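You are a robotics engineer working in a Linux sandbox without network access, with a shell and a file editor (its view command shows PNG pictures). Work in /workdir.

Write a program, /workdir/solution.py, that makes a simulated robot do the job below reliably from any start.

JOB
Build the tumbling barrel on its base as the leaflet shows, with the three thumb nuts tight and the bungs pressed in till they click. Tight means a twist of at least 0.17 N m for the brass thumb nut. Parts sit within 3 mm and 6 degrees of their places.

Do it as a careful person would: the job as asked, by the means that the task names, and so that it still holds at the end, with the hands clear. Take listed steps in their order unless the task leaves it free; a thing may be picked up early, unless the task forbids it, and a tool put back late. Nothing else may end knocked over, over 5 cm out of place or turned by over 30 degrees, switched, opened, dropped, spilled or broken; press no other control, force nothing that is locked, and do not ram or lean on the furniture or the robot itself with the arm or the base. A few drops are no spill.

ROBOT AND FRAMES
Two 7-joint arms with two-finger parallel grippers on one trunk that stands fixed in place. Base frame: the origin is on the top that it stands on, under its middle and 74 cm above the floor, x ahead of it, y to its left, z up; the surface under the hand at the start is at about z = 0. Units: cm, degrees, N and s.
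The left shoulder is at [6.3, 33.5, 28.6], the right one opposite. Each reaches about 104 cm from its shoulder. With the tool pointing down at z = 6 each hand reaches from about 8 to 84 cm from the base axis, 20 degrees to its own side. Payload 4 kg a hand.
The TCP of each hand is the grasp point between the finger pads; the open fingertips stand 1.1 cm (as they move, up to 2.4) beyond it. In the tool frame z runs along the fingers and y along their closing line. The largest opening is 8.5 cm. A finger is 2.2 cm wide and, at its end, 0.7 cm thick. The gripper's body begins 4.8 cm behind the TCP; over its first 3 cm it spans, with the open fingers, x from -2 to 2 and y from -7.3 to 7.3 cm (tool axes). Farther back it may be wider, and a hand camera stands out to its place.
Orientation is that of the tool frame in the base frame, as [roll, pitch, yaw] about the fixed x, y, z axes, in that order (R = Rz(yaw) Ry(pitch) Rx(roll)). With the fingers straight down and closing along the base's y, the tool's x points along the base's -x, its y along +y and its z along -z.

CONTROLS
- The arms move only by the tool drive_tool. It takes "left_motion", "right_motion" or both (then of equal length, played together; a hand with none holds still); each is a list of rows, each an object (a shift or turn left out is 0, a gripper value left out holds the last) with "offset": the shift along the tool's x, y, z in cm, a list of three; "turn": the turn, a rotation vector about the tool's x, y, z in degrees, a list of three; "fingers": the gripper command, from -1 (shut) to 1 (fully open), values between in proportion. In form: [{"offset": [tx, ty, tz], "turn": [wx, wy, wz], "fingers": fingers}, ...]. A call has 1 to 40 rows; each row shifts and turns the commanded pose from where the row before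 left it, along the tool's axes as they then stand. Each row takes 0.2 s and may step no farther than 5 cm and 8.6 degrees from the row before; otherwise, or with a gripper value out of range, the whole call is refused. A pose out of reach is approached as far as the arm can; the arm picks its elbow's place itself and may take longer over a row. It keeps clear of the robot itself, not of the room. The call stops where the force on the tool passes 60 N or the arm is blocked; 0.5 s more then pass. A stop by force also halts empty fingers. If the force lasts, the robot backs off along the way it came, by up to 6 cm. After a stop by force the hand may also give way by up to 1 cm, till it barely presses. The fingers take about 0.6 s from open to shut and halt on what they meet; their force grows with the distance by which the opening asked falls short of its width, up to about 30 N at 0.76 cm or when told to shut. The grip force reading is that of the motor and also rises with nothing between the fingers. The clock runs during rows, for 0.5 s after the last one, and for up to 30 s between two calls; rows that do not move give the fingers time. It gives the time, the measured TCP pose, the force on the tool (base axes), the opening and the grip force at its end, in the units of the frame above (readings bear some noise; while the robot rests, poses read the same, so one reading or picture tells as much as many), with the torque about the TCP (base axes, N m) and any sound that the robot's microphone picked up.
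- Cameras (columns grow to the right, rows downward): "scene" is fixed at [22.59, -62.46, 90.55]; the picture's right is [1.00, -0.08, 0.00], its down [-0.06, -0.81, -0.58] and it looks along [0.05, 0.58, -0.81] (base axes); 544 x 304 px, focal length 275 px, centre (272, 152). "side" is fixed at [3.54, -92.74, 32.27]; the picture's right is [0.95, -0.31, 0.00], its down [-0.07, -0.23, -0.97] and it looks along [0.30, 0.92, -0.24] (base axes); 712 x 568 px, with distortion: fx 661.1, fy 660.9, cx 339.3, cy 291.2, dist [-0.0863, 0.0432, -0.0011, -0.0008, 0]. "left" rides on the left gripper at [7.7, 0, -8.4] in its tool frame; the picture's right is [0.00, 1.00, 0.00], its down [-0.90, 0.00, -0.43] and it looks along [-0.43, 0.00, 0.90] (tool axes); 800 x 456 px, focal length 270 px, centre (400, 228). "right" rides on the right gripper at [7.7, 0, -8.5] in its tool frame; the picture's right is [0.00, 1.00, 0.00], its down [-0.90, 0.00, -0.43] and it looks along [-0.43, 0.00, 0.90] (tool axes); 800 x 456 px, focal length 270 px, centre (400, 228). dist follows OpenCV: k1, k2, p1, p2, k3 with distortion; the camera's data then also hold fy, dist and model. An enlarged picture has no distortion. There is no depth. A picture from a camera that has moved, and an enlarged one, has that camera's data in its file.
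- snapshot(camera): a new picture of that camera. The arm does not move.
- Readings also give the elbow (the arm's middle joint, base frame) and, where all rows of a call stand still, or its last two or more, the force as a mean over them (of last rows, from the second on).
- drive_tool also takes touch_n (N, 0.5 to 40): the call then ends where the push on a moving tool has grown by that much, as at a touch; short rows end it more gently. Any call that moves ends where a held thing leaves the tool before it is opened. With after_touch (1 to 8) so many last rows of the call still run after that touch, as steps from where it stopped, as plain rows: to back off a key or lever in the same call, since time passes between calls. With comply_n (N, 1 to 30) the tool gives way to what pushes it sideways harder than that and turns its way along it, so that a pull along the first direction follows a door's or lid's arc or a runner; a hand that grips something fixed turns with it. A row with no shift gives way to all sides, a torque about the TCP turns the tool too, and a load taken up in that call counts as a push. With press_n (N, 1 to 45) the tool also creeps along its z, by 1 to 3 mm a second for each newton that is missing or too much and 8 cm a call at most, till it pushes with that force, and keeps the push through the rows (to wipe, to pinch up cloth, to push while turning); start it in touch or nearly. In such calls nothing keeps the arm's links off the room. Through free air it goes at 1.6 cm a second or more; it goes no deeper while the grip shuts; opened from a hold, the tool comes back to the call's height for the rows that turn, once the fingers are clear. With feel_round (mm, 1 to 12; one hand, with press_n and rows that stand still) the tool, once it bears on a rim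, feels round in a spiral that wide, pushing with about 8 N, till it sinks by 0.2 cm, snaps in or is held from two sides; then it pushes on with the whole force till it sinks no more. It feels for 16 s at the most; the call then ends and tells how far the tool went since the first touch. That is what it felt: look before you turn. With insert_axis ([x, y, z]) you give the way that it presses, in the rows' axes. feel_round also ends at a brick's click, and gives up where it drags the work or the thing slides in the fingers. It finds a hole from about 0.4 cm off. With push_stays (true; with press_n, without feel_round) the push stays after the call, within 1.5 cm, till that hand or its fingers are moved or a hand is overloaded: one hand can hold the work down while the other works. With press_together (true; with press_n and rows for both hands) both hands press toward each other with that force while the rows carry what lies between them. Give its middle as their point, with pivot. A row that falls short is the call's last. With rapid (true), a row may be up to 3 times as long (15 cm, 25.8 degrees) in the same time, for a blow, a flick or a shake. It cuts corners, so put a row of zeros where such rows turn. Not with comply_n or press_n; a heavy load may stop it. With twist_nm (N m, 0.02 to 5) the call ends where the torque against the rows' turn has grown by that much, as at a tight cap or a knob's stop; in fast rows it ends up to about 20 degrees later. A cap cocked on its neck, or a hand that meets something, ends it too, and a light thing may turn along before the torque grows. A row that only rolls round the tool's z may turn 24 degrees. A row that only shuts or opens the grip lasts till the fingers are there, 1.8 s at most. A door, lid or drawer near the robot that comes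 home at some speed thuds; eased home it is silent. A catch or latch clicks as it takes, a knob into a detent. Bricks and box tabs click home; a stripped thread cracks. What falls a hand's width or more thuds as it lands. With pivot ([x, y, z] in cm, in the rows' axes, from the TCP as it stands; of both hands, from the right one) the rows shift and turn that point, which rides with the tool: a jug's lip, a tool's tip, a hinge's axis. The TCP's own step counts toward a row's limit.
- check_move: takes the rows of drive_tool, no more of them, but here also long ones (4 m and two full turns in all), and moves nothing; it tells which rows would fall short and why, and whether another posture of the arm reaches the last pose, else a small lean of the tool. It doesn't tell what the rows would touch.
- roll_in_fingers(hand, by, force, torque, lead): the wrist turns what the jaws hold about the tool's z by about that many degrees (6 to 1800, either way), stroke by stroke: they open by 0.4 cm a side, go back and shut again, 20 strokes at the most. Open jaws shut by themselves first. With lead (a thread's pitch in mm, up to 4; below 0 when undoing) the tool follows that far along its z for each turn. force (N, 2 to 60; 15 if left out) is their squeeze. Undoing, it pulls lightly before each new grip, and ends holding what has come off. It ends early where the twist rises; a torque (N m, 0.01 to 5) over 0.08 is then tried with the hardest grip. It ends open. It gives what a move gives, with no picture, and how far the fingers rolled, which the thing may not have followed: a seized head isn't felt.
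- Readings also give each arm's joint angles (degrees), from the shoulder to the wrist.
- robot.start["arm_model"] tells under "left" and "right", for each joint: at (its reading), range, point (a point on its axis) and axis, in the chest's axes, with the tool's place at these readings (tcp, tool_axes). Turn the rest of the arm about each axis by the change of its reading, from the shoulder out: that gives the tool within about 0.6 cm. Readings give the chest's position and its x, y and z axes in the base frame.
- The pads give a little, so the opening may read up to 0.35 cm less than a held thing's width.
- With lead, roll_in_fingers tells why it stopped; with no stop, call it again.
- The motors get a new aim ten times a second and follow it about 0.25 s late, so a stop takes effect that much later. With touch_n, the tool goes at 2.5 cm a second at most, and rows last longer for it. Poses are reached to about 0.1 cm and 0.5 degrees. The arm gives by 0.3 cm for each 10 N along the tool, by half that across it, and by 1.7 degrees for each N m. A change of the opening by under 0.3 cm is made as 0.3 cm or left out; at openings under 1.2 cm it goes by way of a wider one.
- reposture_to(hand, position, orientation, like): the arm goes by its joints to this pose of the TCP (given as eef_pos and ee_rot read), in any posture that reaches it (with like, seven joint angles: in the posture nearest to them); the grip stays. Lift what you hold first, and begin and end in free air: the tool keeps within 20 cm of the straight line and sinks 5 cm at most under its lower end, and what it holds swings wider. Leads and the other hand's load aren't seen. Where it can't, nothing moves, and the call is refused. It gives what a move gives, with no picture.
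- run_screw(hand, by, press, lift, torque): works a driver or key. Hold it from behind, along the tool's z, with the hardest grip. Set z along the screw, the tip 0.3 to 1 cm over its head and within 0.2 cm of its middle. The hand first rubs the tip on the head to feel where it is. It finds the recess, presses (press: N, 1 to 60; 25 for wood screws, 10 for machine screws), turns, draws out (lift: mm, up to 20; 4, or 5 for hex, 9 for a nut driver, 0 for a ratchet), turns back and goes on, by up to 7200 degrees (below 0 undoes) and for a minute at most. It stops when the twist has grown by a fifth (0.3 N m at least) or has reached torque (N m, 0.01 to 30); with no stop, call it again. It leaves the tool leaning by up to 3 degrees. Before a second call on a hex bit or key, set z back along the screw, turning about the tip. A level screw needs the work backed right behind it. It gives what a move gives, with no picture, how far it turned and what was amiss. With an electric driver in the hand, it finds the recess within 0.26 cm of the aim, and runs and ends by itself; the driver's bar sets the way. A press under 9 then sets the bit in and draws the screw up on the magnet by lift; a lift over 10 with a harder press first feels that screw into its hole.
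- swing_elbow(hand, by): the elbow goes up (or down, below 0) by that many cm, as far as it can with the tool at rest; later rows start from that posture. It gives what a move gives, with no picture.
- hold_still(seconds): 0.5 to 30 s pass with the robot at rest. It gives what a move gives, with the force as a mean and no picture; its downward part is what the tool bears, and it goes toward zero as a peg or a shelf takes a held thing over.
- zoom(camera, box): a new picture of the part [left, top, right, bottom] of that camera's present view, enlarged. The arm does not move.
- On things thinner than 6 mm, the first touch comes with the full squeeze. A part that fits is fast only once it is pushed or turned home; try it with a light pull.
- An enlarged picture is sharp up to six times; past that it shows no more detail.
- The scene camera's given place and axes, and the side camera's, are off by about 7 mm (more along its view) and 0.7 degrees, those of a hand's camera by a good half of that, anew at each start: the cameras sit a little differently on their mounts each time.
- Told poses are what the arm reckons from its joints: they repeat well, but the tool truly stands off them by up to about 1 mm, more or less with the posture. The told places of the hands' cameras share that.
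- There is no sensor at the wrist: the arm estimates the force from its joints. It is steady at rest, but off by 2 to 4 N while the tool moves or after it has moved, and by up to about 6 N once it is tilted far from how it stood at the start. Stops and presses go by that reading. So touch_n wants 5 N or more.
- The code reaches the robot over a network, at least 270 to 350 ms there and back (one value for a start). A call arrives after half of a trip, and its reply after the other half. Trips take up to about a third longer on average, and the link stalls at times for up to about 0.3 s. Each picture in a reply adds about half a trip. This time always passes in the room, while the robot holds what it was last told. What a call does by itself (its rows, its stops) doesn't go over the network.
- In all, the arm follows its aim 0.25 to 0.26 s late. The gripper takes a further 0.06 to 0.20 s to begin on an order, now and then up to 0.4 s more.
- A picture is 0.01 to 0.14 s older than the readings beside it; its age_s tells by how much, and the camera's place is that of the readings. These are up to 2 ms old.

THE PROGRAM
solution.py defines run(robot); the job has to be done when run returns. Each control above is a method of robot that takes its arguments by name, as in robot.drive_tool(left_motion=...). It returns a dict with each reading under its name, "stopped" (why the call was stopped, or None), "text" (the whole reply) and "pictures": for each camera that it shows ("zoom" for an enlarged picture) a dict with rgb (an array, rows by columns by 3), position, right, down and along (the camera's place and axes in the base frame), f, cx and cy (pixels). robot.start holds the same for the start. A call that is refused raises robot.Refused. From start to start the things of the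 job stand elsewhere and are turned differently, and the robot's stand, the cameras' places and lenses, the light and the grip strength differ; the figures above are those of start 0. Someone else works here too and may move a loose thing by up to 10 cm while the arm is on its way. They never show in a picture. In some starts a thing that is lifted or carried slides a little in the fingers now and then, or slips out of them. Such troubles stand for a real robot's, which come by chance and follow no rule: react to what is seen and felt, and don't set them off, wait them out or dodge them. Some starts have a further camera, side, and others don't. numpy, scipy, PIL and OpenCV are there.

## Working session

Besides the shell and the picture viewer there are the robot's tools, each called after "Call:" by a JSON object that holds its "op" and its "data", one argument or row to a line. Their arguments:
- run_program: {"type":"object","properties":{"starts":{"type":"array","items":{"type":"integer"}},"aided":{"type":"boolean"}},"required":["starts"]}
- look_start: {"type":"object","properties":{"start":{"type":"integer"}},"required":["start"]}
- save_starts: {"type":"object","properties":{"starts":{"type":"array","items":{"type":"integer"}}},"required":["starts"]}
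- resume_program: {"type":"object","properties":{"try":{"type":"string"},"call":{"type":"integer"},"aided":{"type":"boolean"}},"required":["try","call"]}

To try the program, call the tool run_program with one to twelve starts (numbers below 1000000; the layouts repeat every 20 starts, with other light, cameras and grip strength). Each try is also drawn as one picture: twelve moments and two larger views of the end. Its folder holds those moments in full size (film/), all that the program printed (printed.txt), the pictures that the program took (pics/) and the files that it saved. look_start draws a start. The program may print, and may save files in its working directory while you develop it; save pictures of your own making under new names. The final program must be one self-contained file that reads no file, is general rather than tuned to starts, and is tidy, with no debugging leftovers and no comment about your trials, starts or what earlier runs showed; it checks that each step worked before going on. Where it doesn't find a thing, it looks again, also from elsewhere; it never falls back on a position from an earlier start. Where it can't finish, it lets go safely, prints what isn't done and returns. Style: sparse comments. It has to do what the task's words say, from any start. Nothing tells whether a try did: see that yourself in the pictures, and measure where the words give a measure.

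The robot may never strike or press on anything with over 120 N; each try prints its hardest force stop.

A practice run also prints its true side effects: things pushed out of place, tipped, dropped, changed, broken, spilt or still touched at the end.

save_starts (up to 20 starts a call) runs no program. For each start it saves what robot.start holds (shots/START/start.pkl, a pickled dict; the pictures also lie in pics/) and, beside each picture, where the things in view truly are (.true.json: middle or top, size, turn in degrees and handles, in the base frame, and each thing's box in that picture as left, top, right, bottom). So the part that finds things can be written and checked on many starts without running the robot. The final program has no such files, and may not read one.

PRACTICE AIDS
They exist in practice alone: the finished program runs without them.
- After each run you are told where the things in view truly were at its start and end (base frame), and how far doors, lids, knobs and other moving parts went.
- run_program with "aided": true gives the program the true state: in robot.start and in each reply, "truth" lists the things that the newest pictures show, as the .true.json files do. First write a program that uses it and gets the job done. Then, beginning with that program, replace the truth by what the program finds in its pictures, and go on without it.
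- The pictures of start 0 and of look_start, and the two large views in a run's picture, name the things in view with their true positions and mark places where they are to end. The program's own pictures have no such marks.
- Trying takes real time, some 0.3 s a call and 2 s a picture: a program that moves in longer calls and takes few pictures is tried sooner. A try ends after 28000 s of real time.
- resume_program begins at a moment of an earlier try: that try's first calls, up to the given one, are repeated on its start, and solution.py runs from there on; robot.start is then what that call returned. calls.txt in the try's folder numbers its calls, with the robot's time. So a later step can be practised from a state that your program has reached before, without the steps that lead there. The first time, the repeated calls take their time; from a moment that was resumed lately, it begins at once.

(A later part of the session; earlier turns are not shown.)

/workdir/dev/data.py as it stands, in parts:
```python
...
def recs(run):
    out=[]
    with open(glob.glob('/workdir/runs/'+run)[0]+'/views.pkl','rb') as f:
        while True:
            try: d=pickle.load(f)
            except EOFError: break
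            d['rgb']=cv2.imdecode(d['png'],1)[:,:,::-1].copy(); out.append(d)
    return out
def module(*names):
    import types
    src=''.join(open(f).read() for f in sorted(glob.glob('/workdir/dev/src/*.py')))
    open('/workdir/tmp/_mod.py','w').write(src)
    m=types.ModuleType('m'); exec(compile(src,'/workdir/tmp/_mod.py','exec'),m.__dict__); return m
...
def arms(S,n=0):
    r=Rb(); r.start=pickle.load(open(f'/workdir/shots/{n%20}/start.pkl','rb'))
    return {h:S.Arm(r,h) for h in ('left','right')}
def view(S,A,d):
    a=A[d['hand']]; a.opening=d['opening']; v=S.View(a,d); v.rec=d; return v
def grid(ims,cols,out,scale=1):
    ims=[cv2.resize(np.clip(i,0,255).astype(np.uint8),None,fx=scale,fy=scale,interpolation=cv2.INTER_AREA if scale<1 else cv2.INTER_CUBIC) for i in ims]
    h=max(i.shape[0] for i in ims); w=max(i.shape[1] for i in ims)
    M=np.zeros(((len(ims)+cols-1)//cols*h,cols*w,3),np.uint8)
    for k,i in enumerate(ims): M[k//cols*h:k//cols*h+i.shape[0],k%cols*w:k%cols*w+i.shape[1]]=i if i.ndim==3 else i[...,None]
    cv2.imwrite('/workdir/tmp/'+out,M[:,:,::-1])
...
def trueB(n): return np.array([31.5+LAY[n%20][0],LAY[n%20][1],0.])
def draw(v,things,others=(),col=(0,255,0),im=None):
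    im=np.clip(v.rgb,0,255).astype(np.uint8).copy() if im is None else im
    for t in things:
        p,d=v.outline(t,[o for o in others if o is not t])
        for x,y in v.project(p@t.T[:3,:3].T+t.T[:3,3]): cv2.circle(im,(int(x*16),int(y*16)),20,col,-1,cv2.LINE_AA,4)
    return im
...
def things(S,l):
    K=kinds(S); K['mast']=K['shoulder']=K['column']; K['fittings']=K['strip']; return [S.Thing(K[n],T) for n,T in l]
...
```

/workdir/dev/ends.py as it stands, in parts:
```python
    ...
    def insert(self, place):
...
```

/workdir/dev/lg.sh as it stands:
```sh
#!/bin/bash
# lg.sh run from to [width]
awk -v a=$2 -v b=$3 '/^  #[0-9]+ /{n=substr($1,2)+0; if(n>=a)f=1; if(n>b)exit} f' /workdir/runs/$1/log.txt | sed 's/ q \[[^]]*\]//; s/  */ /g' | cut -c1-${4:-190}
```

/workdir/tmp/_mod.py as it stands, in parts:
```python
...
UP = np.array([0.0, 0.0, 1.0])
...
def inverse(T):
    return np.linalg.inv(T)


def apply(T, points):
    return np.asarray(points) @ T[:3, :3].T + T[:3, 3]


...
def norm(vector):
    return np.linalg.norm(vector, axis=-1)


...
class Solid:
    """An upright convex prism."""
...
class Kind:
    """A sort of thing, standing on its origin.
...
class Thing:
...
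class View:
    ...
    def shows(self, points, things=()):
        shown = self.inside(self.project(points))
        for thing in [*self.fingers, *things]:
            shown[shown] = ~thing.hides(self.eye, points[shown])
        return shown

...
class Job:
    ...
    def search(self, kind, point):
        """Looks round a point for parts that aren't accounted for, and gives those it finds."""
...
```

Call:
{"op": "run_program", "data": {
  "starts": [27,21,23,34,35,36],
  "aided": true
}}

```text
start 27: the program ran to its end; ended at 1246 s after 459 calls; force stops 0; side effects: none; picture: runs/054_start27/film.png
truly, at the start (base frame, cm): wooden stave middle [26.5, -2.0, 5.6], turned -90.0 degrees; wooden stave middle [30.5, -2.0, 5.6], turned -90.0 degrees; wooden stave middle [34.5, -2.0, 5.6], turned -90.0 degrees; wooden stave middle [38.5, -2.0, 5.6], turned -90.0 degrees; wooden stave middle [42.5, -2.0, 5.6], turned -90.0 degrees; wooden stave middle [46.5, -2.0, 5.6], turned -90.0 degrees; blue vane middle [26.5, 7.5, 5.5], turned -90.0 degrees; blue vane middle [31.0, 7.5, 5.5], turned -90.0 degrees; blue vane middle [35.5, 7.5, 5.5], turned -90.0 degrees; six-sided axle middle [44.0, 7.5, 7.6], turned -90.0 degrees; spacer tube middle [29.5, 14.4, 5.6], turned -90.0 degrees; spacer tube middle [36.5, 14.4, 5.6], turned -90.0 degrees; spacer tube middle [43.5, 14.4, 5.6], turned -90.0 degrees; green end plate middle [25.6, -44.6, 1.9], turned -10.0 degrees; brass thumb nut middle [53.3, -53.4, 0.8], turned -54.0 degrees; orange bung middle [49.3, -31.0, 1.4], turned 0.0 degrees
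truly, at the end (base frame, cm): wooden stave middle [26.5, -2.0, 5.6], turned -90.0 degrees; wooden stave middle [30.5, -2.0, 5.6], turned -90.0 degrees; wooden stave middle [34.5, -2.0, 5.6], turned -90.0 degrees; wooden stave middle [38.5, -2.0, 5.6], turned -90.0 degrees; wooden stave middle [42.5, -2.0, 5.6], turned -90.0 degrees; wooden stave middle [46.5, -2.0, 5.6], turned -90.0 degrees; blue vane middle [26.5, 7.5, 5.5], turned -90.0 degrees; blue vane middle [31.0, 7.5, 5.5], turned -90.0 degrees; blue vane middle [35.5, 7.5, 5.5], turned -90.0 degrees; six-sided axle middle [44.0, 7.5, 7.6], turned -90.0 degrees; spacer tube middle [29.5, 14.4, 5.6], turned -90.0 degrees; spacer tube middle [36.5, 14.4, 5.6], turned -90.0 degrees; spacer tube middle [43.5, 14.4, 5.6], turned -90.0 degrees; green end plate middle [25.6, -44.6, 1.9], turned -10.0 degrees; brass thumb nut middle [53.3, -53.4, 0.8], turned -54.0 degrees; orange bung middle [66.1, -38.6, 1.5], turned -80.0 degrees
bung: it slipped out of the fingers
bung: it slipped out of the fingers
bung: it slipped out of the fingers
end enough {'n': 4, 'force': True}

start 21: the program ran to its end; ended at 2184 s after 835 calls; force stops 0; side effects: none; picture: runs/054_start21/film.png
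truly, at the start (base frame, cm): wooden stave middle [26.5, -12.0, 5.6], turned -90.0 degrees; wooden stave middle [30.5, -12.0, 5.6], turned -90.0 degrees; wooden stave middle [34.5, -12.0, 5.6], turned -90.0 degrees; wooden stave middle [38.5, -12.0, 5.6], turned -90.0 degrees; wooden stave middle [42.5, -12.0, 5.6], turned -90.0 degrees; wooden stave middle [46.5, -12.0, 5.6], turned -90.0 degrees; blue vane middle [26.5, -2.5, 5.5], turned -90.0 degrees; blue vane middle [31.0, -2.5, 5.5], turned -90.0 degrees; blue vane middle [35.5, -2.5, 5.5], turned -90.0 degrees; six-sided axle middle [44.0, -2.5, 7.6], turned -90.0 degrees; spacer tube middle [29.5, 4.4, 5.6], turned -90.0 degrees; spacer tube middle [36.5, 4.4, 5.6], turned -90.0 degrees; spacer tube middle [43.5, 4.4, 5.6], turned -90.0 degrees; green end plate middle [22.4, -56.4, 1.9], turned -65.0 degrees; brass thumb nut middle [39.7, -68.5, 0.8], turned 93.0 degrees; orange bung middle [61.4, -57.0, 1.2], turned 146.0 degrees
truly, at the end (base frame, cm): wooden stave middle [26.5, -12.0, 5.6], turned -90.0 degrees; wooden stave middle [30.5, -12.0, 5.6], turned -90.0 degrees; wooden stave middle [34.5, -12.0, 5.6], turned -90.0 degrees; wooden stave middle [38.5, -12.0, 5.6], turned -90.0 degrees; wooden stave middle [42.5, -12.0, 5.6], turned -90.0 degrees; wooden stave middle [46.5, -12.0, 5.6], turned -90.0 degrees; blue vane middle [26.5, -2.5, 5.5], turned -90.0 degrees; blue vane middle [31.0, -2.5, 5.5], turned -90.0 degrees; blue vane middle [35.5, -2.5, 5.5], turned -90.0 degrees; six-sided axle middle [44.0, -2.5, 7.6], turned -90.0 degrees; spacer tube middle [29.5, 4.4, 5.6], turned -90.0 degrees; spacer tube middle [36.5, 4.4, 5.6], turned -90.0 degrees; spacer tube middle [43.5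, 4.4, 5.6], turned -90.0 degrees; green end plate middle [22.4, -56.4, 1.9], turned -65.0 degrees; brass thumb nut middle [39.7, -68.5, 0.8], turned 93.0 degrees; orange bung middle [52.0, -40.8, 1.1], turned -7.0 degrees
bung: it slipped out of the fingers
bung: it slipped out of the fingers
bung: it slipped out of the fingers
bung: it slipped out of the fingers
bung: it slipped out of the fingers
end no bung is within reach {'n': 5, 'force': True}

start 23: the program ran to its end; ended at 1811 s after 953 calls; force stops 0; side effects: none; picture: runs/054_start23/film.png
truly, at the start (base frame, cm): wooden stave middle [21.5, 8.0, 5.6], turned -90.0 degrees; wooden stave middle [25.5, 8.0, 5.6], turned -90.0 degrees; wooden stave middle [29.5, 8.0, 5.6], turned -90.0 degrees; wooden stave middle [33.5, 8.0, 5.6], turned -90.0 degrees; wooden stave middle [37.5, 8.0, 5.6], turned -90.0 degrees; wooden stave middle [41.5, 8.0, 5.6], turned -90.0 degrees; blue vane middle [21.5, 17.5, 5.5], turned -90.0 degrees; blue vane middle [26.0, 17.5, 5.5], turned -90.0 degrees; blue vane middle [30.5, 17.5, 5.5], turned -90.0 degrees; six-sided axle middle [39.0, 17.5, 7.6], turned -90.0 degrees; spacer tube middle [24.5, 24.4, 5.6], turned -90.0 degrees; spacer tube middle [31.5, 24.4, 5.6], turned -90.0 degrees; spacer tube middle [38.5, 24.4, 5.6], turned -90.0 degrees; green end plate middle [22.9, -33.0, 1.9], turned -98.0 degrees; brass thumb nut middle [39.6, -32.8, 0.9], turned -135.0 degrees; orange bung middle [44.7, -13.0, 1.2], turned -123.0 degrees
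truly, at the end (base frame, cm): wooden stave middle [21.5, 8.0, 5.6], turned -90.0 degrees; wooden stave middle [25.5, 8.0, 5.6], turned -90.0 degrees; wooden stave middle [29.5, 8.0, 5.6], turned -90.0 degrees; wooden stave middle [33.5, 8.0, 5.6], turned -90.0 degrees; wooden stave middle [37.5, 8.0, 5.6], turned -90.0 degrees; wooden stave middle [41.5, 8.0, 5.6], turned -90.0 degrees; blue vane middle [21.5, 17.5, 5.5], turned -90.0 degrees; blue vane middle [26.0, 17.5, 5.5], turned -90.0 degrees; blue vane middle [30.5, 17.5, 5.5], turned -90.0 degrees; six-sided axle middle [39.0, 17.5, 7.6], turned -90.0 degrees; spacer tube middle [24.5, 24.4, 5.6], turned -90.0 degrees; spacer tube middle [31.5, 24.4, 5.6], turned -90.0 degrees; spacer tube middle [38.5, 24.4, 5.6], turned -90.0 degrees; green end plate middle [22.9, -33.0, 1.9], turned -98.0 degrees; brass thumb nut middle [39.6, -32.8, 0.9], turned -135.0 degrees; orange bung middle [47.0, -24.3, 1.1], turned 83.0 degrees
bung: it slipped out of the fingers
bung: it slipped out of the fingers
bung: it has moved
bung: it slipped out of the fingers
end enough {'n': 4, 'force': True}

start 34: the program crashed; ended at 530 s after 185 calls; force stops 0; side effects: none; picture: runs/054_start34/film.png
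truly, at the start (base frame, cm): wooden stave middle [26.5, -2.0, 5.6], turned -90.0 degrees; wooden stave middle [30.5, -2.0, 5.6], turned -90.0 degrees; wooden stave middle [34.5, -2.0, 5.6], turned -90.0 degrees; wooden stave middle [38.5, -2.0, 5.6], turned -90.0 degrees; wooden stave middle [42.5, -2.0, 5.6], turned -90.0 degrees; wooden stave middle [46.5, -2.0, 5.6], turned -90.0 degrees; blue vane middle [26.5, 7.5, 5.5], turned -90.0 degrees; blue vane middle [31.0, 7.5, 5.5], turned -90.0 degrees; blue vane middle [35.5, 7.5, 5.5], turned -90.0 degrees; six-sided axle middle [44.0, 7.5, 7.6], turned -90.0 degrees; spacer tube middle [29.5, 14.4, 5.6], turned -90.0 degrees; spacer tube middle [36.5, 14.4, 5.6], turned -90.0 degrees; spacer tube middle [43.5, 14.4, 5.6], turned -90.0 degrees; green end plate middle [23.9, -49.6, 1.9], turned 12.0 degrees; brass thumb nut middle [57.4, -49.0, 0.8], turned -104.0 degrees; orange bung middle [22.4, -21.7, 1.2], turned -71.0 degrees
truly, at the end (base frame, cm): wooden stave middle [26.5, -2.0, 5.6], turned -90.0 degrees; wooden stave middle [30.5, -2.0, 5.6], turned -90.0 degrees; wooden stave middle [34.5, -2.0, 5.6], turned -90.0 degrees; wooden stave middle [38.5, -2.0, 5.6], turned -90.0 degrees; wooden stave middle [42.5, -2.0, 5.6], turned -90.0 degrees; wooden stave middle [46.5, -2.0, 5.6], turned -90.0 degrees; blue vane middle [26.5, 7.5, 5.5], turned -90.0 degrees; blue vane middle [31.0, 7.5, 5.5], turned -90.0 degrees; blue vane middle [35.5, 7.5, 5.5], turned -90.0 degrees; six-sided axle middle [44.0, 7.5, 7.6], turned -90.0 degrees; spacer tube middle [29.5, 14.4, 5.6], turned -90.0 degrees; spacer tube middle [36.5, 14.4, 5.6], turned -90.0 degrees; spacer tube middle [43.5, 14.4, 5.6], turned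 -90.0 degrees; green end plate middle [23.9, -49.6, 1.9], turned 12.0 degrees; brass thumb nut middle [57.4, -49.0, 0.8], turned -104.0 degrees; orange bung middle [47.8, -66.6, 1.2], turned -142.0 degrees
bung: it slipped out of the fingers
bung: it slipped out of the fingers
Traceback (most recent call last):
  File "solution.py", line 1769, in mount
    self.insert(place)
    ~~~~~~~~~~~^^^^^^^
  File "solution.py", line 1929, in insert
    raise Setback('it slipped out of the fingers')
<run_path>.Setback: it slipped out of the fingers

During handling of the above exception, another exception occurred:

Traceback (most recent call last):
  File "solution.py", line 1933, in run
    try: job.mount(BUNG, STEPS[-1][1][0])
         ~~~~~~~~~^^^^^^^^^^^^^^^^^^^^^^^
  File "solution.py", line 1878, in g
    r = f(self, *a, **k)
  File "solution.py", line 1773, in mount
    self.rise()
    ~~~~~~~~~^^
  File "solution.py", line 1097, in rise
    arm.reposture()
    ~~~~~~~~~~~~~^^
  File "solution.py", line 294, in reposture
    hand=self.name, position=T[:3, 3].tolist(), like=self.joints(self.T).tolist(),
                                                     ^^^^^^^^^^^^^^^^^^^^^^^^^^
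AttributeError: 'NoneType' object has no attribute 'tolist'

start 35: the program ran to its end; ended at 957 s after 392 calls; force stops 0; side effects: none; picture: runs/054_start35/film.png
truly, at the start (base frame, cm): wooden stave middle [26.5, 8.0, 5.6], turned -90.0 degrees; wooden stave middle [30.5, 8.0, 5.6], turned -90.0 degrees; wooden stave middle [34.5, 8.0, 5.6], turned -90.0 degrees; wooden stave middle [38.5, 8.0, 5.6], turned -90.0 degrees; wooden stave middle [42.5, 8.0, 5.6], turned -90.0 degrees; wooden stave middle [46.5, 8.0, 5.6], turned -90.0 degrees; blue vane middle [26.5, 17.5, 5.5], turned -90.0 degrees; blue vane middle [31.0, 17.5, 5.5], turned -90.0 degrees; blue vane middle [35.5, 17.5, 5.5], turned -90.0 degrees; six-sided axle middle [44.0, 17.5, 7.6], turned -90.0 degrees; spacer tube middle [29.5, 24.4, 5.6], turned -90.0 degrees; spacer tube middle [36.5, 24.4, 5.6], turned -90.0 degrees; spacer tube middle [43.5, 24.4, 5.6], turned -90.0 degrees; green end plate middle [30.1, -32.3, 1.9], turned -89.0 degrees; brass thumb nut middle [27.2, -49.3, 0.8], turned -21.0 degrees; orange bung middle [50.3, -48.7, 1.5], turned 80.0 degrees
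truly, at the end (base frame, cm): wooden stave middle [26.5, 8.0, 5.6], turned -90.0 degrees; wooden stave middle [30.5, 8.0, 5.6], turned -90.0 degrees; wooden stave middle [34.5, 8.0, 5.6], turned -90.0 degrees; wooden stave middle [38.5, 8.0, 5.6], turned -90.0 degrees; wooden stave middle [42.5, 8.0, 5.6], turned -90.0 degrees; wooden stave middle [46.5, 8.0, 5.6], turned -90.0 degrees; blue vane middle [26.5, 17.5, 5.5], turned -90.0 degrees; blue vane middle [31.0, 17.5, 5.5], turned -90.0 degrees; blue vane middle [35.5, 17.5, 5.5], turned -90.0 degrees; six-sided axle middle [44.0, 17.5, 7.6], turned -90.0 degrees; spacer tube middle [29.5, 24.4, 5.6], turned -90.0 degrees; spacer tube middle [36.5, 24.4, 5.6], turned -90.0 degrees; spacer tube middle [43.5, 24.4, 5.6], turned -90.0 degrees; green end plate middle [30.1, -32.3, 1.9], turned -89.0 degrees; brass thumb nut middle [27.2, -49.3, 0.8], turned -21.0 degrees; orange bung middle [60.8, -60.0, 1.2], turned 75.0 degrees
bung: it slipped out of the fingers
bung: it slipped out of the fingers
bung: it slipped out of the fingers
bung: it slipped out of the fingers
bung: it slipped out of the fingers
end enough {'n': 5, 'force': False}

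start 36: the program ran to its end; ended at 643 s after 259 calls; force stops 0; side effects: none; picture: runs/054_start36/film.png
truly, at the start (base frame, cm): wooden stave middle [16.5, 8.0, 5.6], turned -90.0 degrees; wooden stave middle [20.5, 8.0, 5.6], turned -90.0 degrees; wooden stave middle [24.5, 8.0, 5.6], turned -90.0 degrees; wooden stave middle [28.5, 8.0, 5.6], turned -90.0 degrees; wooden stave middle [32.5, 8.0, 5.6], turned -90.0 degrees; wooden stave middle [36.5, 8.0, 5.6], turned -90.0 degrees; blue vane middle [16.5, 17.5, 5.5], turned -90.0 degrees; blue vane middle [21.0, 17.5, 5.5], turned -90.0 degrees; blue vane middle [25.5, 17.5, 5.5], turned -90.0 degrees; six-sided axle middle [34.0, 17.5, 7.6], turned -90.0 degrees; spacer tube middle [19.5, 24.4, 5.6], turned -90.0 degrees; spacer tube middle [26.5, 24.4, 5.6], turned -90.0 degrees; spacer tube middle [33.5, 24.4, 5.6], turned -90.0 degrees; green end plate middle [21.6, -31.3, 1.9], turned -90.0 degrees; brass thumb nut middle [14.2, -51.1, 0.8], turned 116.0 degrees; orange bung middle [39.7, -20.3, 1.2], turned 79.0 degrees
truly, at the end (base frame, cm): wooden stave middle [16.5, 8.0, 5.6], turned -90.0 degrees; wooden stave middle [20.5, 8.0, 5.6], turned -90.0 degrees; wooden stave middle [24.5, 8.0, 5.6], turned -90.0 degrees; wooden stave middle [28.5, 8.0, 5.6], turned -90.0 degrees; wooden stave middle [32.5, 8.0, 5.6], turned -90.0 degrees; wooden stave middle [36.5, 8.0, 5.6], turned -90.0 degrees; blue vane middle [16.5, 17.5, 5.5], turned -90.0 degrees; blue vane middle [21.0, 17.5, 5.5], turned -90.0 degrees; blue vane middle [25.5, 17.5, 5.5], turned -90.0 degrees; six-sided axle middle [34.0, 17.5, 7.6], turned -90.0 degrees; spacer tube middle [19.5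, 24.4, 5.6], turned -90.0 degrees; spacer tube middle [26.5, 24.4, 5.6], turned -90.0 degrees; spacer tube middle [33.5, 24.4, 5.6], turned -90.0 degrees; green end plate middle [21.6, -31.3, 1.9], turned -90.0 degrees; brass thumb nut middle [14.2, -51.1, 0.8], turned 116.0 degrees; orange bung middle [46.3, -60.3, 1.2], turned -152.0 degrees
bung: it slipped out of the fingers
bung: there is no clear way
bung: it slipped out of the fingers
bung: it has moved
bung: it slipped out of the fingers
bung: it slipped out of the fingers
bung: there is no clear way
bung: it slipped out of the fingers
end enough {'n': 6, 'force': True}
```

```bash
cd /workdir; cat > dev/seq.py <<'EOF'
import sys,glob,re
for run in sorted(glob.glob('/workdir/runs/'+sys.argv[1])):
    print('##',run.split('/')[-1]); ev=[]; call=0
    for l in open(run+'/log.txt'):
        if m:=re.match(r'  #(\d+)',l): call=m[1]; continue
        if l.startswith('DROPPED'): e='\n DROP@%s'%call
        elif l.startswith('ENDS'): e='E'
        elif l.startswith('!!!') and not l.startswith(('!!! mount','!!! restage','!!! insert')): e='!'+' '.join(l.split()[3:]).replace('it slipped out of the fingers','slip').replace('the ','').replace('it ','')
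        elif l.startswith('> search'): e='S'
        elif l.startswith(('> take','> shove')): w=re.search(r'(take|shove) (\w+) (\[.*?\]) yaw \S+ lean (\S+)',l); e='%s@%s(%s,%.0f)'%({'take':'T','shove':'SH'}[w[1]],call,re.sub(r'\s+',',',re.sub(r'\.\d*','',w[3]).strip('[ ]')),float(w[4]))
        elif l.startswith('  -> examine False'): e='x'
        elif l.startswith('  -> restage False'): e='noplan'
        elif l.startswith('> put_down'): e='P'
        elif l.startswith('GAVE UP'): e='GAVE-UP:'+l[8:70].strip()
        else: continue
        if ev and ev[-1][0]==e: ev[-1][1]+=1
        else: ev.append([e,1])
    print(' '.join(e+('*%d'%n if n>1 else '') for e,n in ev))
EOF
python3 dev/seq.py '054*'; dev/lg.sh 054_start34 178 186 230
```

```text
## 054_start21
T@39(55,-71,-0,0) 
 DROP@50 S T@57(51,-45,-0,0) 
 DROP@70 S noplan T@82(39,-55,-0,0) 
 DROP@93 S*19 T@253(61,-56,0,0) 
 DROP@264 S T@271(51,-44,-0,0) 
 DROP@283 S noplan S*18 noplan*2 S*19 SH@613(51,-41,1,113) T@613(49,-35,-0,0) P noplan*2 S*9 x S*10 SH@831(66,-53,1,114) noplan GAVE-UP:no bung is within reach
## 054_start23
T@34(44,-12,-0,0) 
 DROP@46 S noplan T@60(35,-47,-0,0) 
 DROP@74 S E T@85(41,2,1,114) !has moved E T@98(41,2,1,114) P T@119(51,-47,1,113) P T@138(59,-48,-0,0) 
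 DROP@152 S*19 x S*4 T@936(26,-54,-0,0) GAVE-UP:enough P
## 054_start27
T@36(49,-31,0,13) P T@55(60,-50,-0,0) 
 DROP@66 S*19 T@229(54,-64,-0,0) 
 DROP@240 S T@247(69,-49,-0,0) P T@270(64,-49,-0,1) 
 DROP@281 S*19 T@442(40,-55,-0,0) GAVE-UP:enough P
## 054_start34
T@41(56,-63,-0,0) 
 DROP@52 S*14 T@167(22,-21,-0,0) 
 DROP@182
## 054_start35
T@35(57,-40,-0,0) 
 DROP@46 S noplan T@58(49,-48,0,17) P T@78(56,-47,-0,0) 
 DROP@89 S E T@100(47,-3,1,114) P T@119(56,-39,1,114) P T@140(56,-40,-0,0) 
 DROP@152 S T@161(42,-29,-0,0) 
 DROP@172 S E T@179(53,-40,1,114) P E T@198(56,-40,1,113) P E T@220(56,-39,1,113) P E T@240(56,-39,1,113) P E T@259(57,-39,1,113) P E T@280(57,-39,1,113) P E T@299(56,-39,1,113) P E T@320(57,-39,1,113) P E T@339(57,-39,1,113) !slip S T@354(59,-35,-0,0) P T@373(60,-39,-0,0) GAVE-UP:enough P
## 054_start36
T@35(39,-20,-0,0) 
 DROP@46 S T@58(56,-37,-0,0) !there is no clear way T@65(56,-37,-0,0) 
 DROP@76 S E T@83(39,-8,1,114) P T@102(46,19,1,113) P T@121(54,-40,0,0) !has moved x S T@142(49,-36,-0,0) 
 DROP@153 S*2 T@172(41,3,-0,0) 
 DROP@183 S T@192(60,-41,-0,0) !there is no clear way T@199(60,-41,-0,0) P T@220(54,-40,-0,0) 
 DROP@231 S T@242(29,-50,-0,0) GAVE-UP:enough P
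 #178 514 l drive 6 {'touch_n': np.float64(12.7)} [ 22.37 -21.67 6.06] [-179.8 -0.1 -50.5] F [ 0.4 1.4 -0.8] op 1.56 
 #179 522 l drive 27 [ 49.54 -37.59 16.01] [ 179.9 -45. -107.8] F [-0.8 -1. 1. ] op 1.56 
 #180 523 l drive 1 [ 49.69 -37.55 13.2 ] [-179.9 -45.3 -107.8] F [-0.2 1.4 1.5] op 1.56 
 #181 524 l drive 1 [ 49.28 -37.49 12.73] [ 179.9 -45. -107.8] F [-0.9 -1.4 1.1] op 1.56 
 #182 526 l drive 1 [ 49.24 -37.51 12.68] [ 179.8 -45. -108.3] F [-1.4 -0.4 2. ] op 4.06 
DROPPED 13 -17.425110497185216
 #183 528 l drive 3 [ 49.23 -37.53 14.76] [ 179.8 -45. -108.3] F [-0.9 -0.4 -0.5] op 4.06 
 #184 529 l drive 2 [ 49.18 -37.55 21.82] [ 179.8 -44.9 -108.3] F [-1. -0.4 -0.4] op 4.06 
 #185 530 l drive 2 [ 49.3 -37.55 26.74] [ 179.9 -45. -108.3] F [-2.5 -0.2 -1.4] op 4.06 
```

```bash
cd /workdir; cat > tmp/t.py <<'EOF'
import sys; sys.path.insert(0,'dev')
from data import *
for run,lay,calls in (('054_start21',1,(93,283)),('054_start23',3,(152,)),('054_start34',14,(52,)),('054_start27',7,(66,281))):
    R=recs(run); B=trueB(lay)
    for c in calls:
        seen={}
        for d in R:
            if c<d['call']<c+160 and d['truth']:
                for t in d['truth']:
                    if 'bung' in t['name']: seen.setdefault(tuple((np.array(t['centre'])-B).round(0).tolist())+(t['tilt'],),[]).append(d['call'])
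        print(run,c,{k:(v[0],len(v)) for k,v in seen.items()})
EOF
python3 tmp/t.py; grep -h DROPPED runs/054_start2[137]/log.txt runs/054_start34/log.txt | tr '\n' ';'; dev/lg.sh 054_start23 152 330 200 | grep -v "^ #" | head -60
```

```text
054_start21 93 {(25.0, -27.0, 1.0, 0): (99, 77)}
054_start21 283 {(16.0, -11.0, 1.0, 113): (287, 76)}
054_start23 152 {(16.0, -14.0, 1.0, 113): (156, 72)}
054_start34 52 {(-14.0, -2.0, 1.0, 0): (58, 59)}
054_start27 66 {(30.0, -19.0, 2.0, 180): (70, 76)}
054_start27 281 {(30.0, -19.0, 2.0, 180): (285, 76)}
DROPPED 13 -18.822404632819712;DROPPED 32 -29.62405777165614;DROPPED 17.92286218568039 -25;DROPPED 13 -15.097757161319581;DROPPED 13 -17.385123126760398;DROPPED 13 -15.480650296347203;DROPPED 13 -14.797199081315636;DROPPED 18.212146848893184 -24;DROPPED 29.509703713896283 -25;DROPPED 32 -29.604118722604888;DROPPED 25.487238048232875 -25;DROPPED 18.89580969996397 -24;DROPPED 13 -17.425110497185216;DROPPED 18.212146848893184 -24
> search bung [ 50.61 -32.64 4. ] cpu 63
> search bung [ 55.56 -33.83 3.83] cpu 64
> search bung [ 31.56 -33.86 3.86] cpu 65
> search bung [ 31.55 -22.85 2.48] cpu 66
> search bung [55.53 -9.83 3.87] cpu 66
> search bung [ 55.58 -57.83 3.79] cpu 67
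> search bung [31.53 -9.86 3.9 ] cpu 68
> search bung [42.81 -3.35 2.48] cpu 69
> search bung [ 31.58 -57.86 3.81] cpu 69
> search bung [20.29 -3.35 2.48] cpu 70
> search bung [ 7.56 -33.89 3.88] cpu 70
> search bung [55.5 12.17 3.91] cpu 72
> search bung [31.5 12.14 3.94] cpu 73
> search bung [ 7.53 -9.89 3.92] cpu 74
> search bung [ 7.58 -57.89 3.84] cpu 75
> search bung [ 7.5 12.11 3.96] cpu 76
> search bung [55.48 30.17 3.94] cpu 77
> search bung [31.48 30.14 3.97] cpu 77
> search bung [ 7.48 30.11 3.99] cpu 78
> examine bung [ 26.66 -53.85 0. ] yaw 0.0 lean 0.0 cpu 79
```

```bash
cd /workdir; cat > tmp/t.py <<'EOF'
import sys; sys.path.insert(0,'dev')
from data import *
S=module(); ims=[]
K=S.Kind('x',[S.Solid([(0,0),(0.3,0),(15.9,27),(15.6,27)],-21,21),S.Solid([(19.2,0),(19.5,0),(15.9,27),(15.6,27)],-21,21)])
for run,lay,c0 in (('054_start27',7,66),('054_start21',1,93),('054_start23',3,152),('054_start34',14,52)):
    R=recs(run); A=arms(S,lay); c=[]
    for d in R:
        if c0<d['call']<c0+160:
            A[d['hand']].error=d['error']; v=view(S,A,d); L=things(S,d['world']['fixed'])[4]
            p=S.apply(L.T,[[11,0,18]]); 
            if v.shows(p)[0]: c.append((S.apply(S.inverse(L.T),v.eye)[2]-S.norm(v.eye-p[0])*0.5,v,L,d))
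    c.sort(key=lambda x:-x[0])
    for _,v,L,d in c[:2]:
        im=draw(v,[S.Thing(K,L.T)]); cv2.putText(im,run[-7:]+' %d'%d['call'],(5,25),0,0.8,(255,255,0),2); ims.append(im)
grid(ims,2,'a.png',0.8)
EOF
python3 tmp/t.py
```

```text
(no output)
```

View /workdir/tmp/a.png

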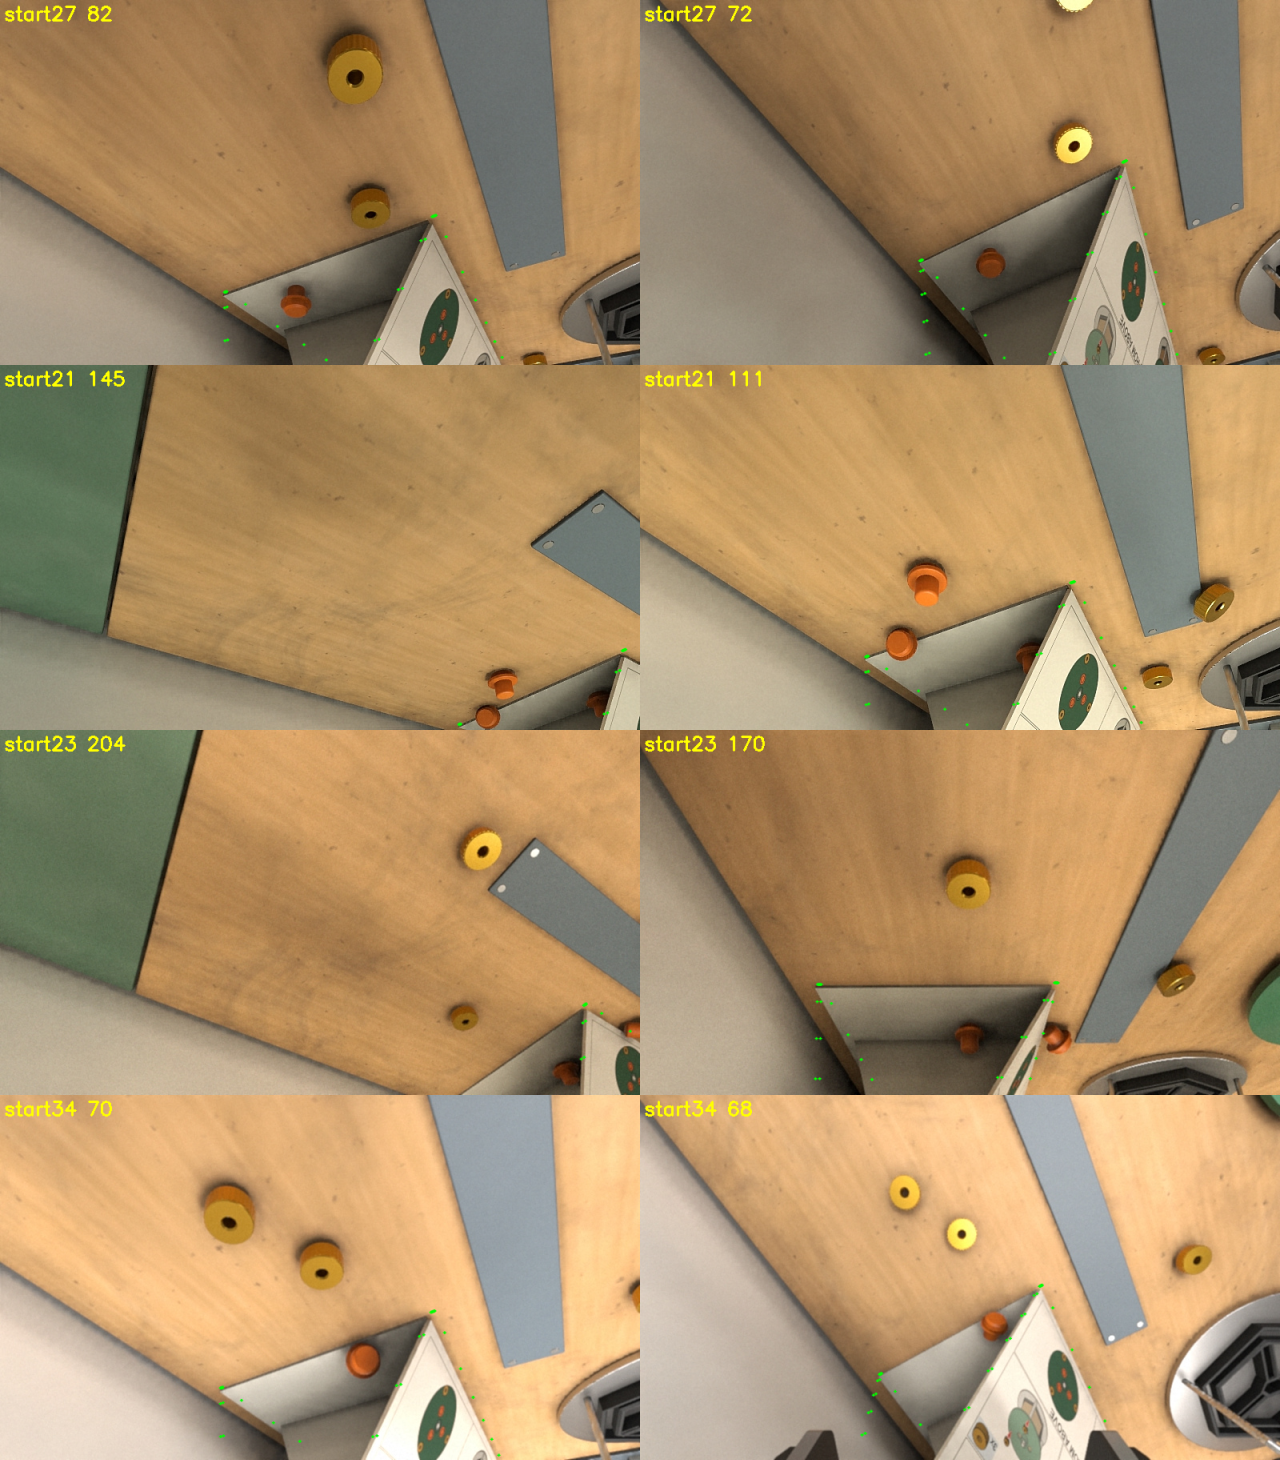

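```bash
cd /workdir && wc -l dev/src/*.py && cat dev/src/a_math.py dev/src/b_arm.py
```

```text
  108 dev/src/a_math.py
  199 dev/src/b_arm.py
  282 dev/src/c_shapes.py
  371 dev/src/d_view.py
  855 dev/src/e_job.py
 1815 total
"""Builds the tumbling barrel on its base. Units: cm, degrees, N."""
from contextlib import contextmanager, suppress
from functools import cached_property, lru_cache
from itertools import combinations, islice, product

import cv2
import numpy as np
from scipy.ndimage import binary_fill_holes, gaussian_filter1d
from scipy.optimize import least_squares
from scipy.spatial.transform import Rotation

UP = np.array([0.0, 0.0, 1.0])


class Trouble(Exception):
    """The job can't go on."""


class Setback(Exception):
    """A step went wrong and may be tried again."""


# ---------------------------------------------------------------- poses (4 x 4)

def shift(x=0.0, y=0.0, z=0.0):
    T = np.eye(4)
    T[:3, 3] = x, y, z
    return T


def turn(vector):
    T = np.eye(4)
    T[:3, :3] = cv2.Rodrigues(np.radians(np.asarray(vector, float)))[0]
    return T


def rx(angle):
    return turn([angle, 0, 0])


def ry(angle):
    return turn([0, angle, 0])


def rz(angle):
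    return turn([0, 0, angle])


def many(shifts, turns):
    poses = np.tile(np.eye(4), (len(shifts), 1, 1))
    poses[:, :3, 3], poses[:, :3, :3] = shifts, Rotation.from_rotvec(np.radians(turns)).as_matrix()
    return poses


def inverse(T):
    return np.linalg.inv(T)


def apply(T, points):
    return np.asarray(points) @ T[:3, :3].T + T[:3, 3]


def rotation(T):
    return np.degrees(Rotation.from_matrix(T[:3, :3]).as_rotvec())


def placed(point, T):
    T = T.copy()
    T[:3, 3] = point
    return T


def raised(T, z):
    return placed([T[0, 3], T[1, 3], z], T)


def wrap(angle):
    return (angle + 180) % 360 - 180


def unit(angle):
    return np.array([np.cos(np.radians(angle)), np.sin(np.radians(angle)), 0.0])


def heading(vector):
    return np.degrees(np.arctan2(vector[1], vector[0]))


def norm(vector):
    return np.linalg.norm(vector, axis=-1)


def apart(A, B):
    return norm(A[:2, 3] - B[:2, 3])


def lean(T):
    return np.degrees(np.arccos(np.clip(T[2, 2], -1, 1)))


def along(axis):
    """A turn that takes z to the axis and leaves y level."""
    return rz(heading(axis)) @ ry(np.degrees(np.arccos(np.clip(axis[2] / norm(axis), -1, 1))))


def down(yaw, pitch=0.0):
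    """Fingers down, the camera's side toward yaw; pitch swings the fingers to that side."""
    return rz(yaw) @ rx(180) @ ry(pitch)


# ---------------------------------------------------------------- arms

MOUNT = shift(7.70, 0, -8.485) @ rz(90) @ rx(-25.5)
FOCAL, CENTRE = 270.5, np.array([400.0, 228.0])
TIP = 2.43
WIDE = 8.5


def tip(opening):
    """How far the fingertips stand beyond the TCP."""
    return min(TIP, (5.68 ** 2 - (opening / 2 - 0.55) ** 2) ** 0.5 - 3.2)


class Arm:
    def __init__(self, robot, name):
        self.robot, self.name = robot, name
        self.error, self.wood, self.load, self.holds, self.dropped = np.eye(4), None, None, [], None
        self.read_model(robot.start['arm_model'][name], np.array(robot.start['chest position']))
        self.read(robot.start)
        self.aim, self.first_view = self.T, View(self, robot.start['pictures'][name])
        outward = 55 * np.sign(self.shoulder[1])
        self.home = shift(*(self.shoulder + 44 * unit(outward) + 7 * UP)) @ down(outward)

    def read_model(self, model, chest):
        """Straightens the told arm to get its shoulder, link lengths and joint senses."""
        T, axes, points = np.eye(4), [], []
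        for axis, point, angle in zip(np.array(model['axis']), np.array(model['point']), model['at']):
            axes.append(T[:3, :3] @ axis)
            points.append(apply(T, point) + chest)
            T = T @ shift(*point) @ turn(-angle * axis / norm(axis)) @ shift(*-point)
        self.sense = np.sign([axis[1 if i % 2 else 2] for i, axis in enumerate(axes)])
        self.flange = np.eye(4)
        self.flange[:3, :3] = np.round(T[:3, :3] @ np.array(model['tool_axes']).T)
        self.shoulder = np.array([points[0][0], points[0][1], points[1][2]])
        self.links = np.diff([points[1][2], points[3][2], points[5][2], (apply(T, model['tcp']) + chest)[2]])
        self.limit = np.array(model['range'])[:, 1]

    def joints(self, T):
        """Joint angles for a tool pose with the elbow up, or None."""
        upper, fore, hand = self.links
        wrist = T[:3, 3] - hand * T[:3, 2] - self.shoulder
        span = norm(wrist)
        bend = (span ** 2 - upper ** 2 - fore ** 2) / (2 * upper * fore)
        if abs(bend) >= 1:
            return None
        q1, q4 = heading(wrist), np.degrees(np.arccos(bend))
        q2 = np.degrees(np.arccos(wrist[2] / span) - np.arccos((span ** 2 + upper ** 2 - fore ** 2) / (2 * span * upper)))
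        rest = (rz(q1) @ ry(q2 + q4)).T @ T @ self.flange.T
        q5, q6 = heading(rest[:, 2]), lean(rest)
        q7 = heading(((rz(q5) @ ry(q6)).T @ rest)[:, 0])
        return np.array([q1, q2, 0, q4, q5, q6, q7]) * self.sense

    def strain(self, T):
        """How awkward a tool pose is; infinite out of reach or with the wrist at the other arm."""
        q = self.joints(T)
        if q is None or min(q[3], abs(q[5])) < 12 or np.any(abs(q[:6]) > self.limit[:6] - [30, 5, 0, 2.5, 65, 4]):
            return np.inf
        if norm((T[:3, 3] - self.links[2] * T[:3, 2] - self.shoulder * [1, -1, 1])[:2]) < 14:
            return np.inf
        return ((max(0, abs(q[6]) - 80) / 40) ** 2 + max(0, q[3] - 137) / 4 + (max(0, 50 - q[3]) / 12) ** 2
                + (q[4] / 70) ** 2 + max(0, 25 - abs(q[5])) / 6)

    def read(self, reply):
        self.reply = reply
        self.T = shift(*reply[self.name + '_eef_pos'])
        self.T[:3, :3] = Rotation.from_euler('xyz', reply[self.name + '_ee_rot'], degrees=True).as_matrix()
        self.q = np.array(reply[self.name + '_joint angles'])
        self.opening, self.force = reply[self.name + '_opening'], np.array(reply[self.name + '_ft_force'])

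    def drive(self, way, opening=None, step=4.8, **options):
        """Leads the commanded pose through the poses of way; False if it was stopped."""
        rows, last, free = [], self.aim, True
        for T in way:
            move = inverse(last) @ T
            count = int(max(1, np.ceil(norm(move[:3, 3]) / step), np.ceil(norm(rotation(move)) / 8.4)))
            spin = rotation(move) / count
            rows += [{'offset': (turn(-i * spin)[:3, :3] @ move[:3, 3] / count).tolist(), 'turn': spin.tolist()}
                     for i in range(count)]
            last = T
        if opening is not None:
            rows[0]['fingers'] = float(np.clip(opening / 4.26 - 1, -1, 1))
        while rows and free:
            self.read(self.robot.drive_tool(**{self.name + '_motion': rows[:40]}, **options))
            rows, free = rows[40:], not self.reply['stopped'] and 'out of reach' not in self.reply['text']
        if 'as far along as the tool got' in self.reply['text']:
            trail = np.linspace([self.aim, *way[:-1]], way, 600).reshape(-1, 4, 4)
            self.aim = trail[np.argmin(norm(trail[:, :3, 3] - self.T[:3, 3]))]
        else:
            self.aim = last if free else self.T
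        self.feel_load()
        return free

    def feel_load(self):
        if self.load and ('left the tool' in self.reply['text'] or self.opening < 0.25):
            self.dropped, self.load = self.held(), None
            raise Setback('it slipped out of the fingers')

    def held(self, view=None):
        """The load in the base frame, now or when the view was taken."""
        return Thing(self.load.kind, (view.tool if view else self.T) @ self.load.T)

    def arrived(self, T, within=0.22):
        miss = inverse(self.T) @ T
        return norm(miss[:3, 3]) < within and norm(rotation(miss)) < 4 * within

    def go(self, *way, **options):
        """A move through free air."""
        free = self.drive(way, **options)
        if free and not self.arrived(way[-1]):
            self.aim = self.T
            free = self.drive(way[-1:]) and self.arrived(way[-1], 0.6)
        if not free:
            raise Setback('the arm was held up')

    def step(self, T, view, **options):
        """From where the view was taken to T: up before sideways, sideways before down."""
        T = T @ inverse(view.tool) @ self.aim
        corner = raised(T, self.aim[2, 3]) if T[2, 3] < self.aim[2, 3] else raised(self.aim, T[2, 3])
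        return self.drive([corner, T], step=0.5, **options)

    def grip(self, opening):
        self.drive([self.aim], opening=opening)

    def wiggle(self, radius):
        """Presses down while the hand goes round in a small circle."""
        middle = self.aim
        self.drive([shift(*(radius * unit(angle))) @ middle for angle in range(0, 720, 45)] + [middle],
                   press_n=12, insert_axis=(-middle[2, :3]).tolist())
        self.aim = raised(middle, self.T[2, 3])

    def press(self, force, **options):
        """Presses along the fingers; True if something clicked."""
        self.drive([self.aim] * 10, press_n=force, **options)
        self.aim = self.T
        return 'snap' in self.reply.get('heard', '')

    def pull(self, *way):
        """Draws the load lightly along the way; False if it is held fast."""
        return self.drive(way, step=0.5, touch_n=12 + np.clip(self.force[2], 0, 20))

    def roll(self, angle):
        """Screws on the nut between the fingers; True once it is tight."""
        self.read(self.robot.roll_in_fingers(hand=self.name, by=angle, force=15, torque=0.25, lead=1.0))
        self.aim = self.T
        if self.opening < 1:
            self.dropped = Thing(NUT, self.T)
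            raise Setback('it fell off the rod')
        return 'rose to the torque' in self.reply['text']

    def polar(self, T):
        """Azimuth and radius round the shoulder, height, wrist turn and lean of a tool pose."""
        radial = T[:3, 3] - self.shoulder
        local = rz(-heading(radial)) @ placed([0, 0, 0], T)
        axis = np.cross(-UP, local[:3, 2])
        tilt = axis / max(norm(axis), 1e-9) * (180 - lean(local))
        return np.r_[heading(radial), norm(radial[:2]), T[2, 3], heading((turn(-tilt) @ local)[:, 0]), tilt]

    def way(self, T, height, bulge=0):
        """From above the hand to above T, round the shoulder and without winding the wrist past its end."""
        first, last = (self.polar(raised(end, max(height, end[2, 3]))) for end in (self.aim, T))
        wound = -self.q[6] * self.sense[6]
        first[3] = wound + wrap(first[3] - wound)
        change = last - first
        count = int(max(norm([np.radians(change[0]) * max(first[1], last[1]), abs(change[1]) + 3 * abs(bulge), change[2]]) / 4.5,
                        norm([abs(change[0] + change[3]), *change[4:]]) / 7.8)) + 2
        steps = np.linspace(first, last, count)
        steps[:, 1] += bulge * np.sin(np.linspace(0, np.pi, count))
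        return [raised(shift(*(self.shoulder + radius * unit(azimuth))), z) @ rz(azimuth) @ turn(tilt) @ down(wrist)
                for azimuth, radius, z, wrist, *tilt in steps]

    def lowered(self, T, floor):
        """The pose, or the first one under it and over floor that is in reach."""
        poses = (raised(T, z) for z in np.arange(T[2, 3], floor, -2))
        return next((P for P in poses if self.strain(P) < np.inf), T)

    def twisted(self):
        q = self.joints(self.T)
        return q is not None and max(abs(wrap(self.q - q))[[0, 2, 6]]) > 40

    def reposture(self):
        T = self.aim
        with suppress(self.robot.Refused):
            self.read(self.robot.reposture_to(
                hand=self.name, position=T[:3, 3].tolist(), like=self.joints(self.T).tolist(),
                orientation=Rotation.from_matrix(T[:3, :3]).as_euler('xyz', degrees=True).tolist()))
        self.aim = T if self.arrived(T) else self.T

    def picture(self, points=None):
        """The whole view, or one enlarged to show the points."""
        if points is None:
            return View(self, self.robot.snapshot(camera=self.name)['pictures'][self.name])
        seen = apply(inverse(self.T @ MOUNT @ self.error), points)
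        pixels = np.clip(CENTRE + FOCAL * seen[:, :2] / np.maximum(seen[:, 2:], 1e-3), 0, 2 * CENTRE)
        half = CENTRE * np.clip(np.max((np.ptp(pixels, axis=0) / 2 + 10) / CENTRE), 1 / 5, 1)
        middle = np.clip((pixels.min(0) + pixels.max(0)) / 2, half, 2 * CENTRE - half)
        box = np.clip(np.r_[middle - half, middle + half], 0, np.r_[2 * CENTRE, 2 * CENTRE])
        return View(self, self.robot.zoom(camera=self.name, box=box.tolist())['pictures']['zoom'])
```

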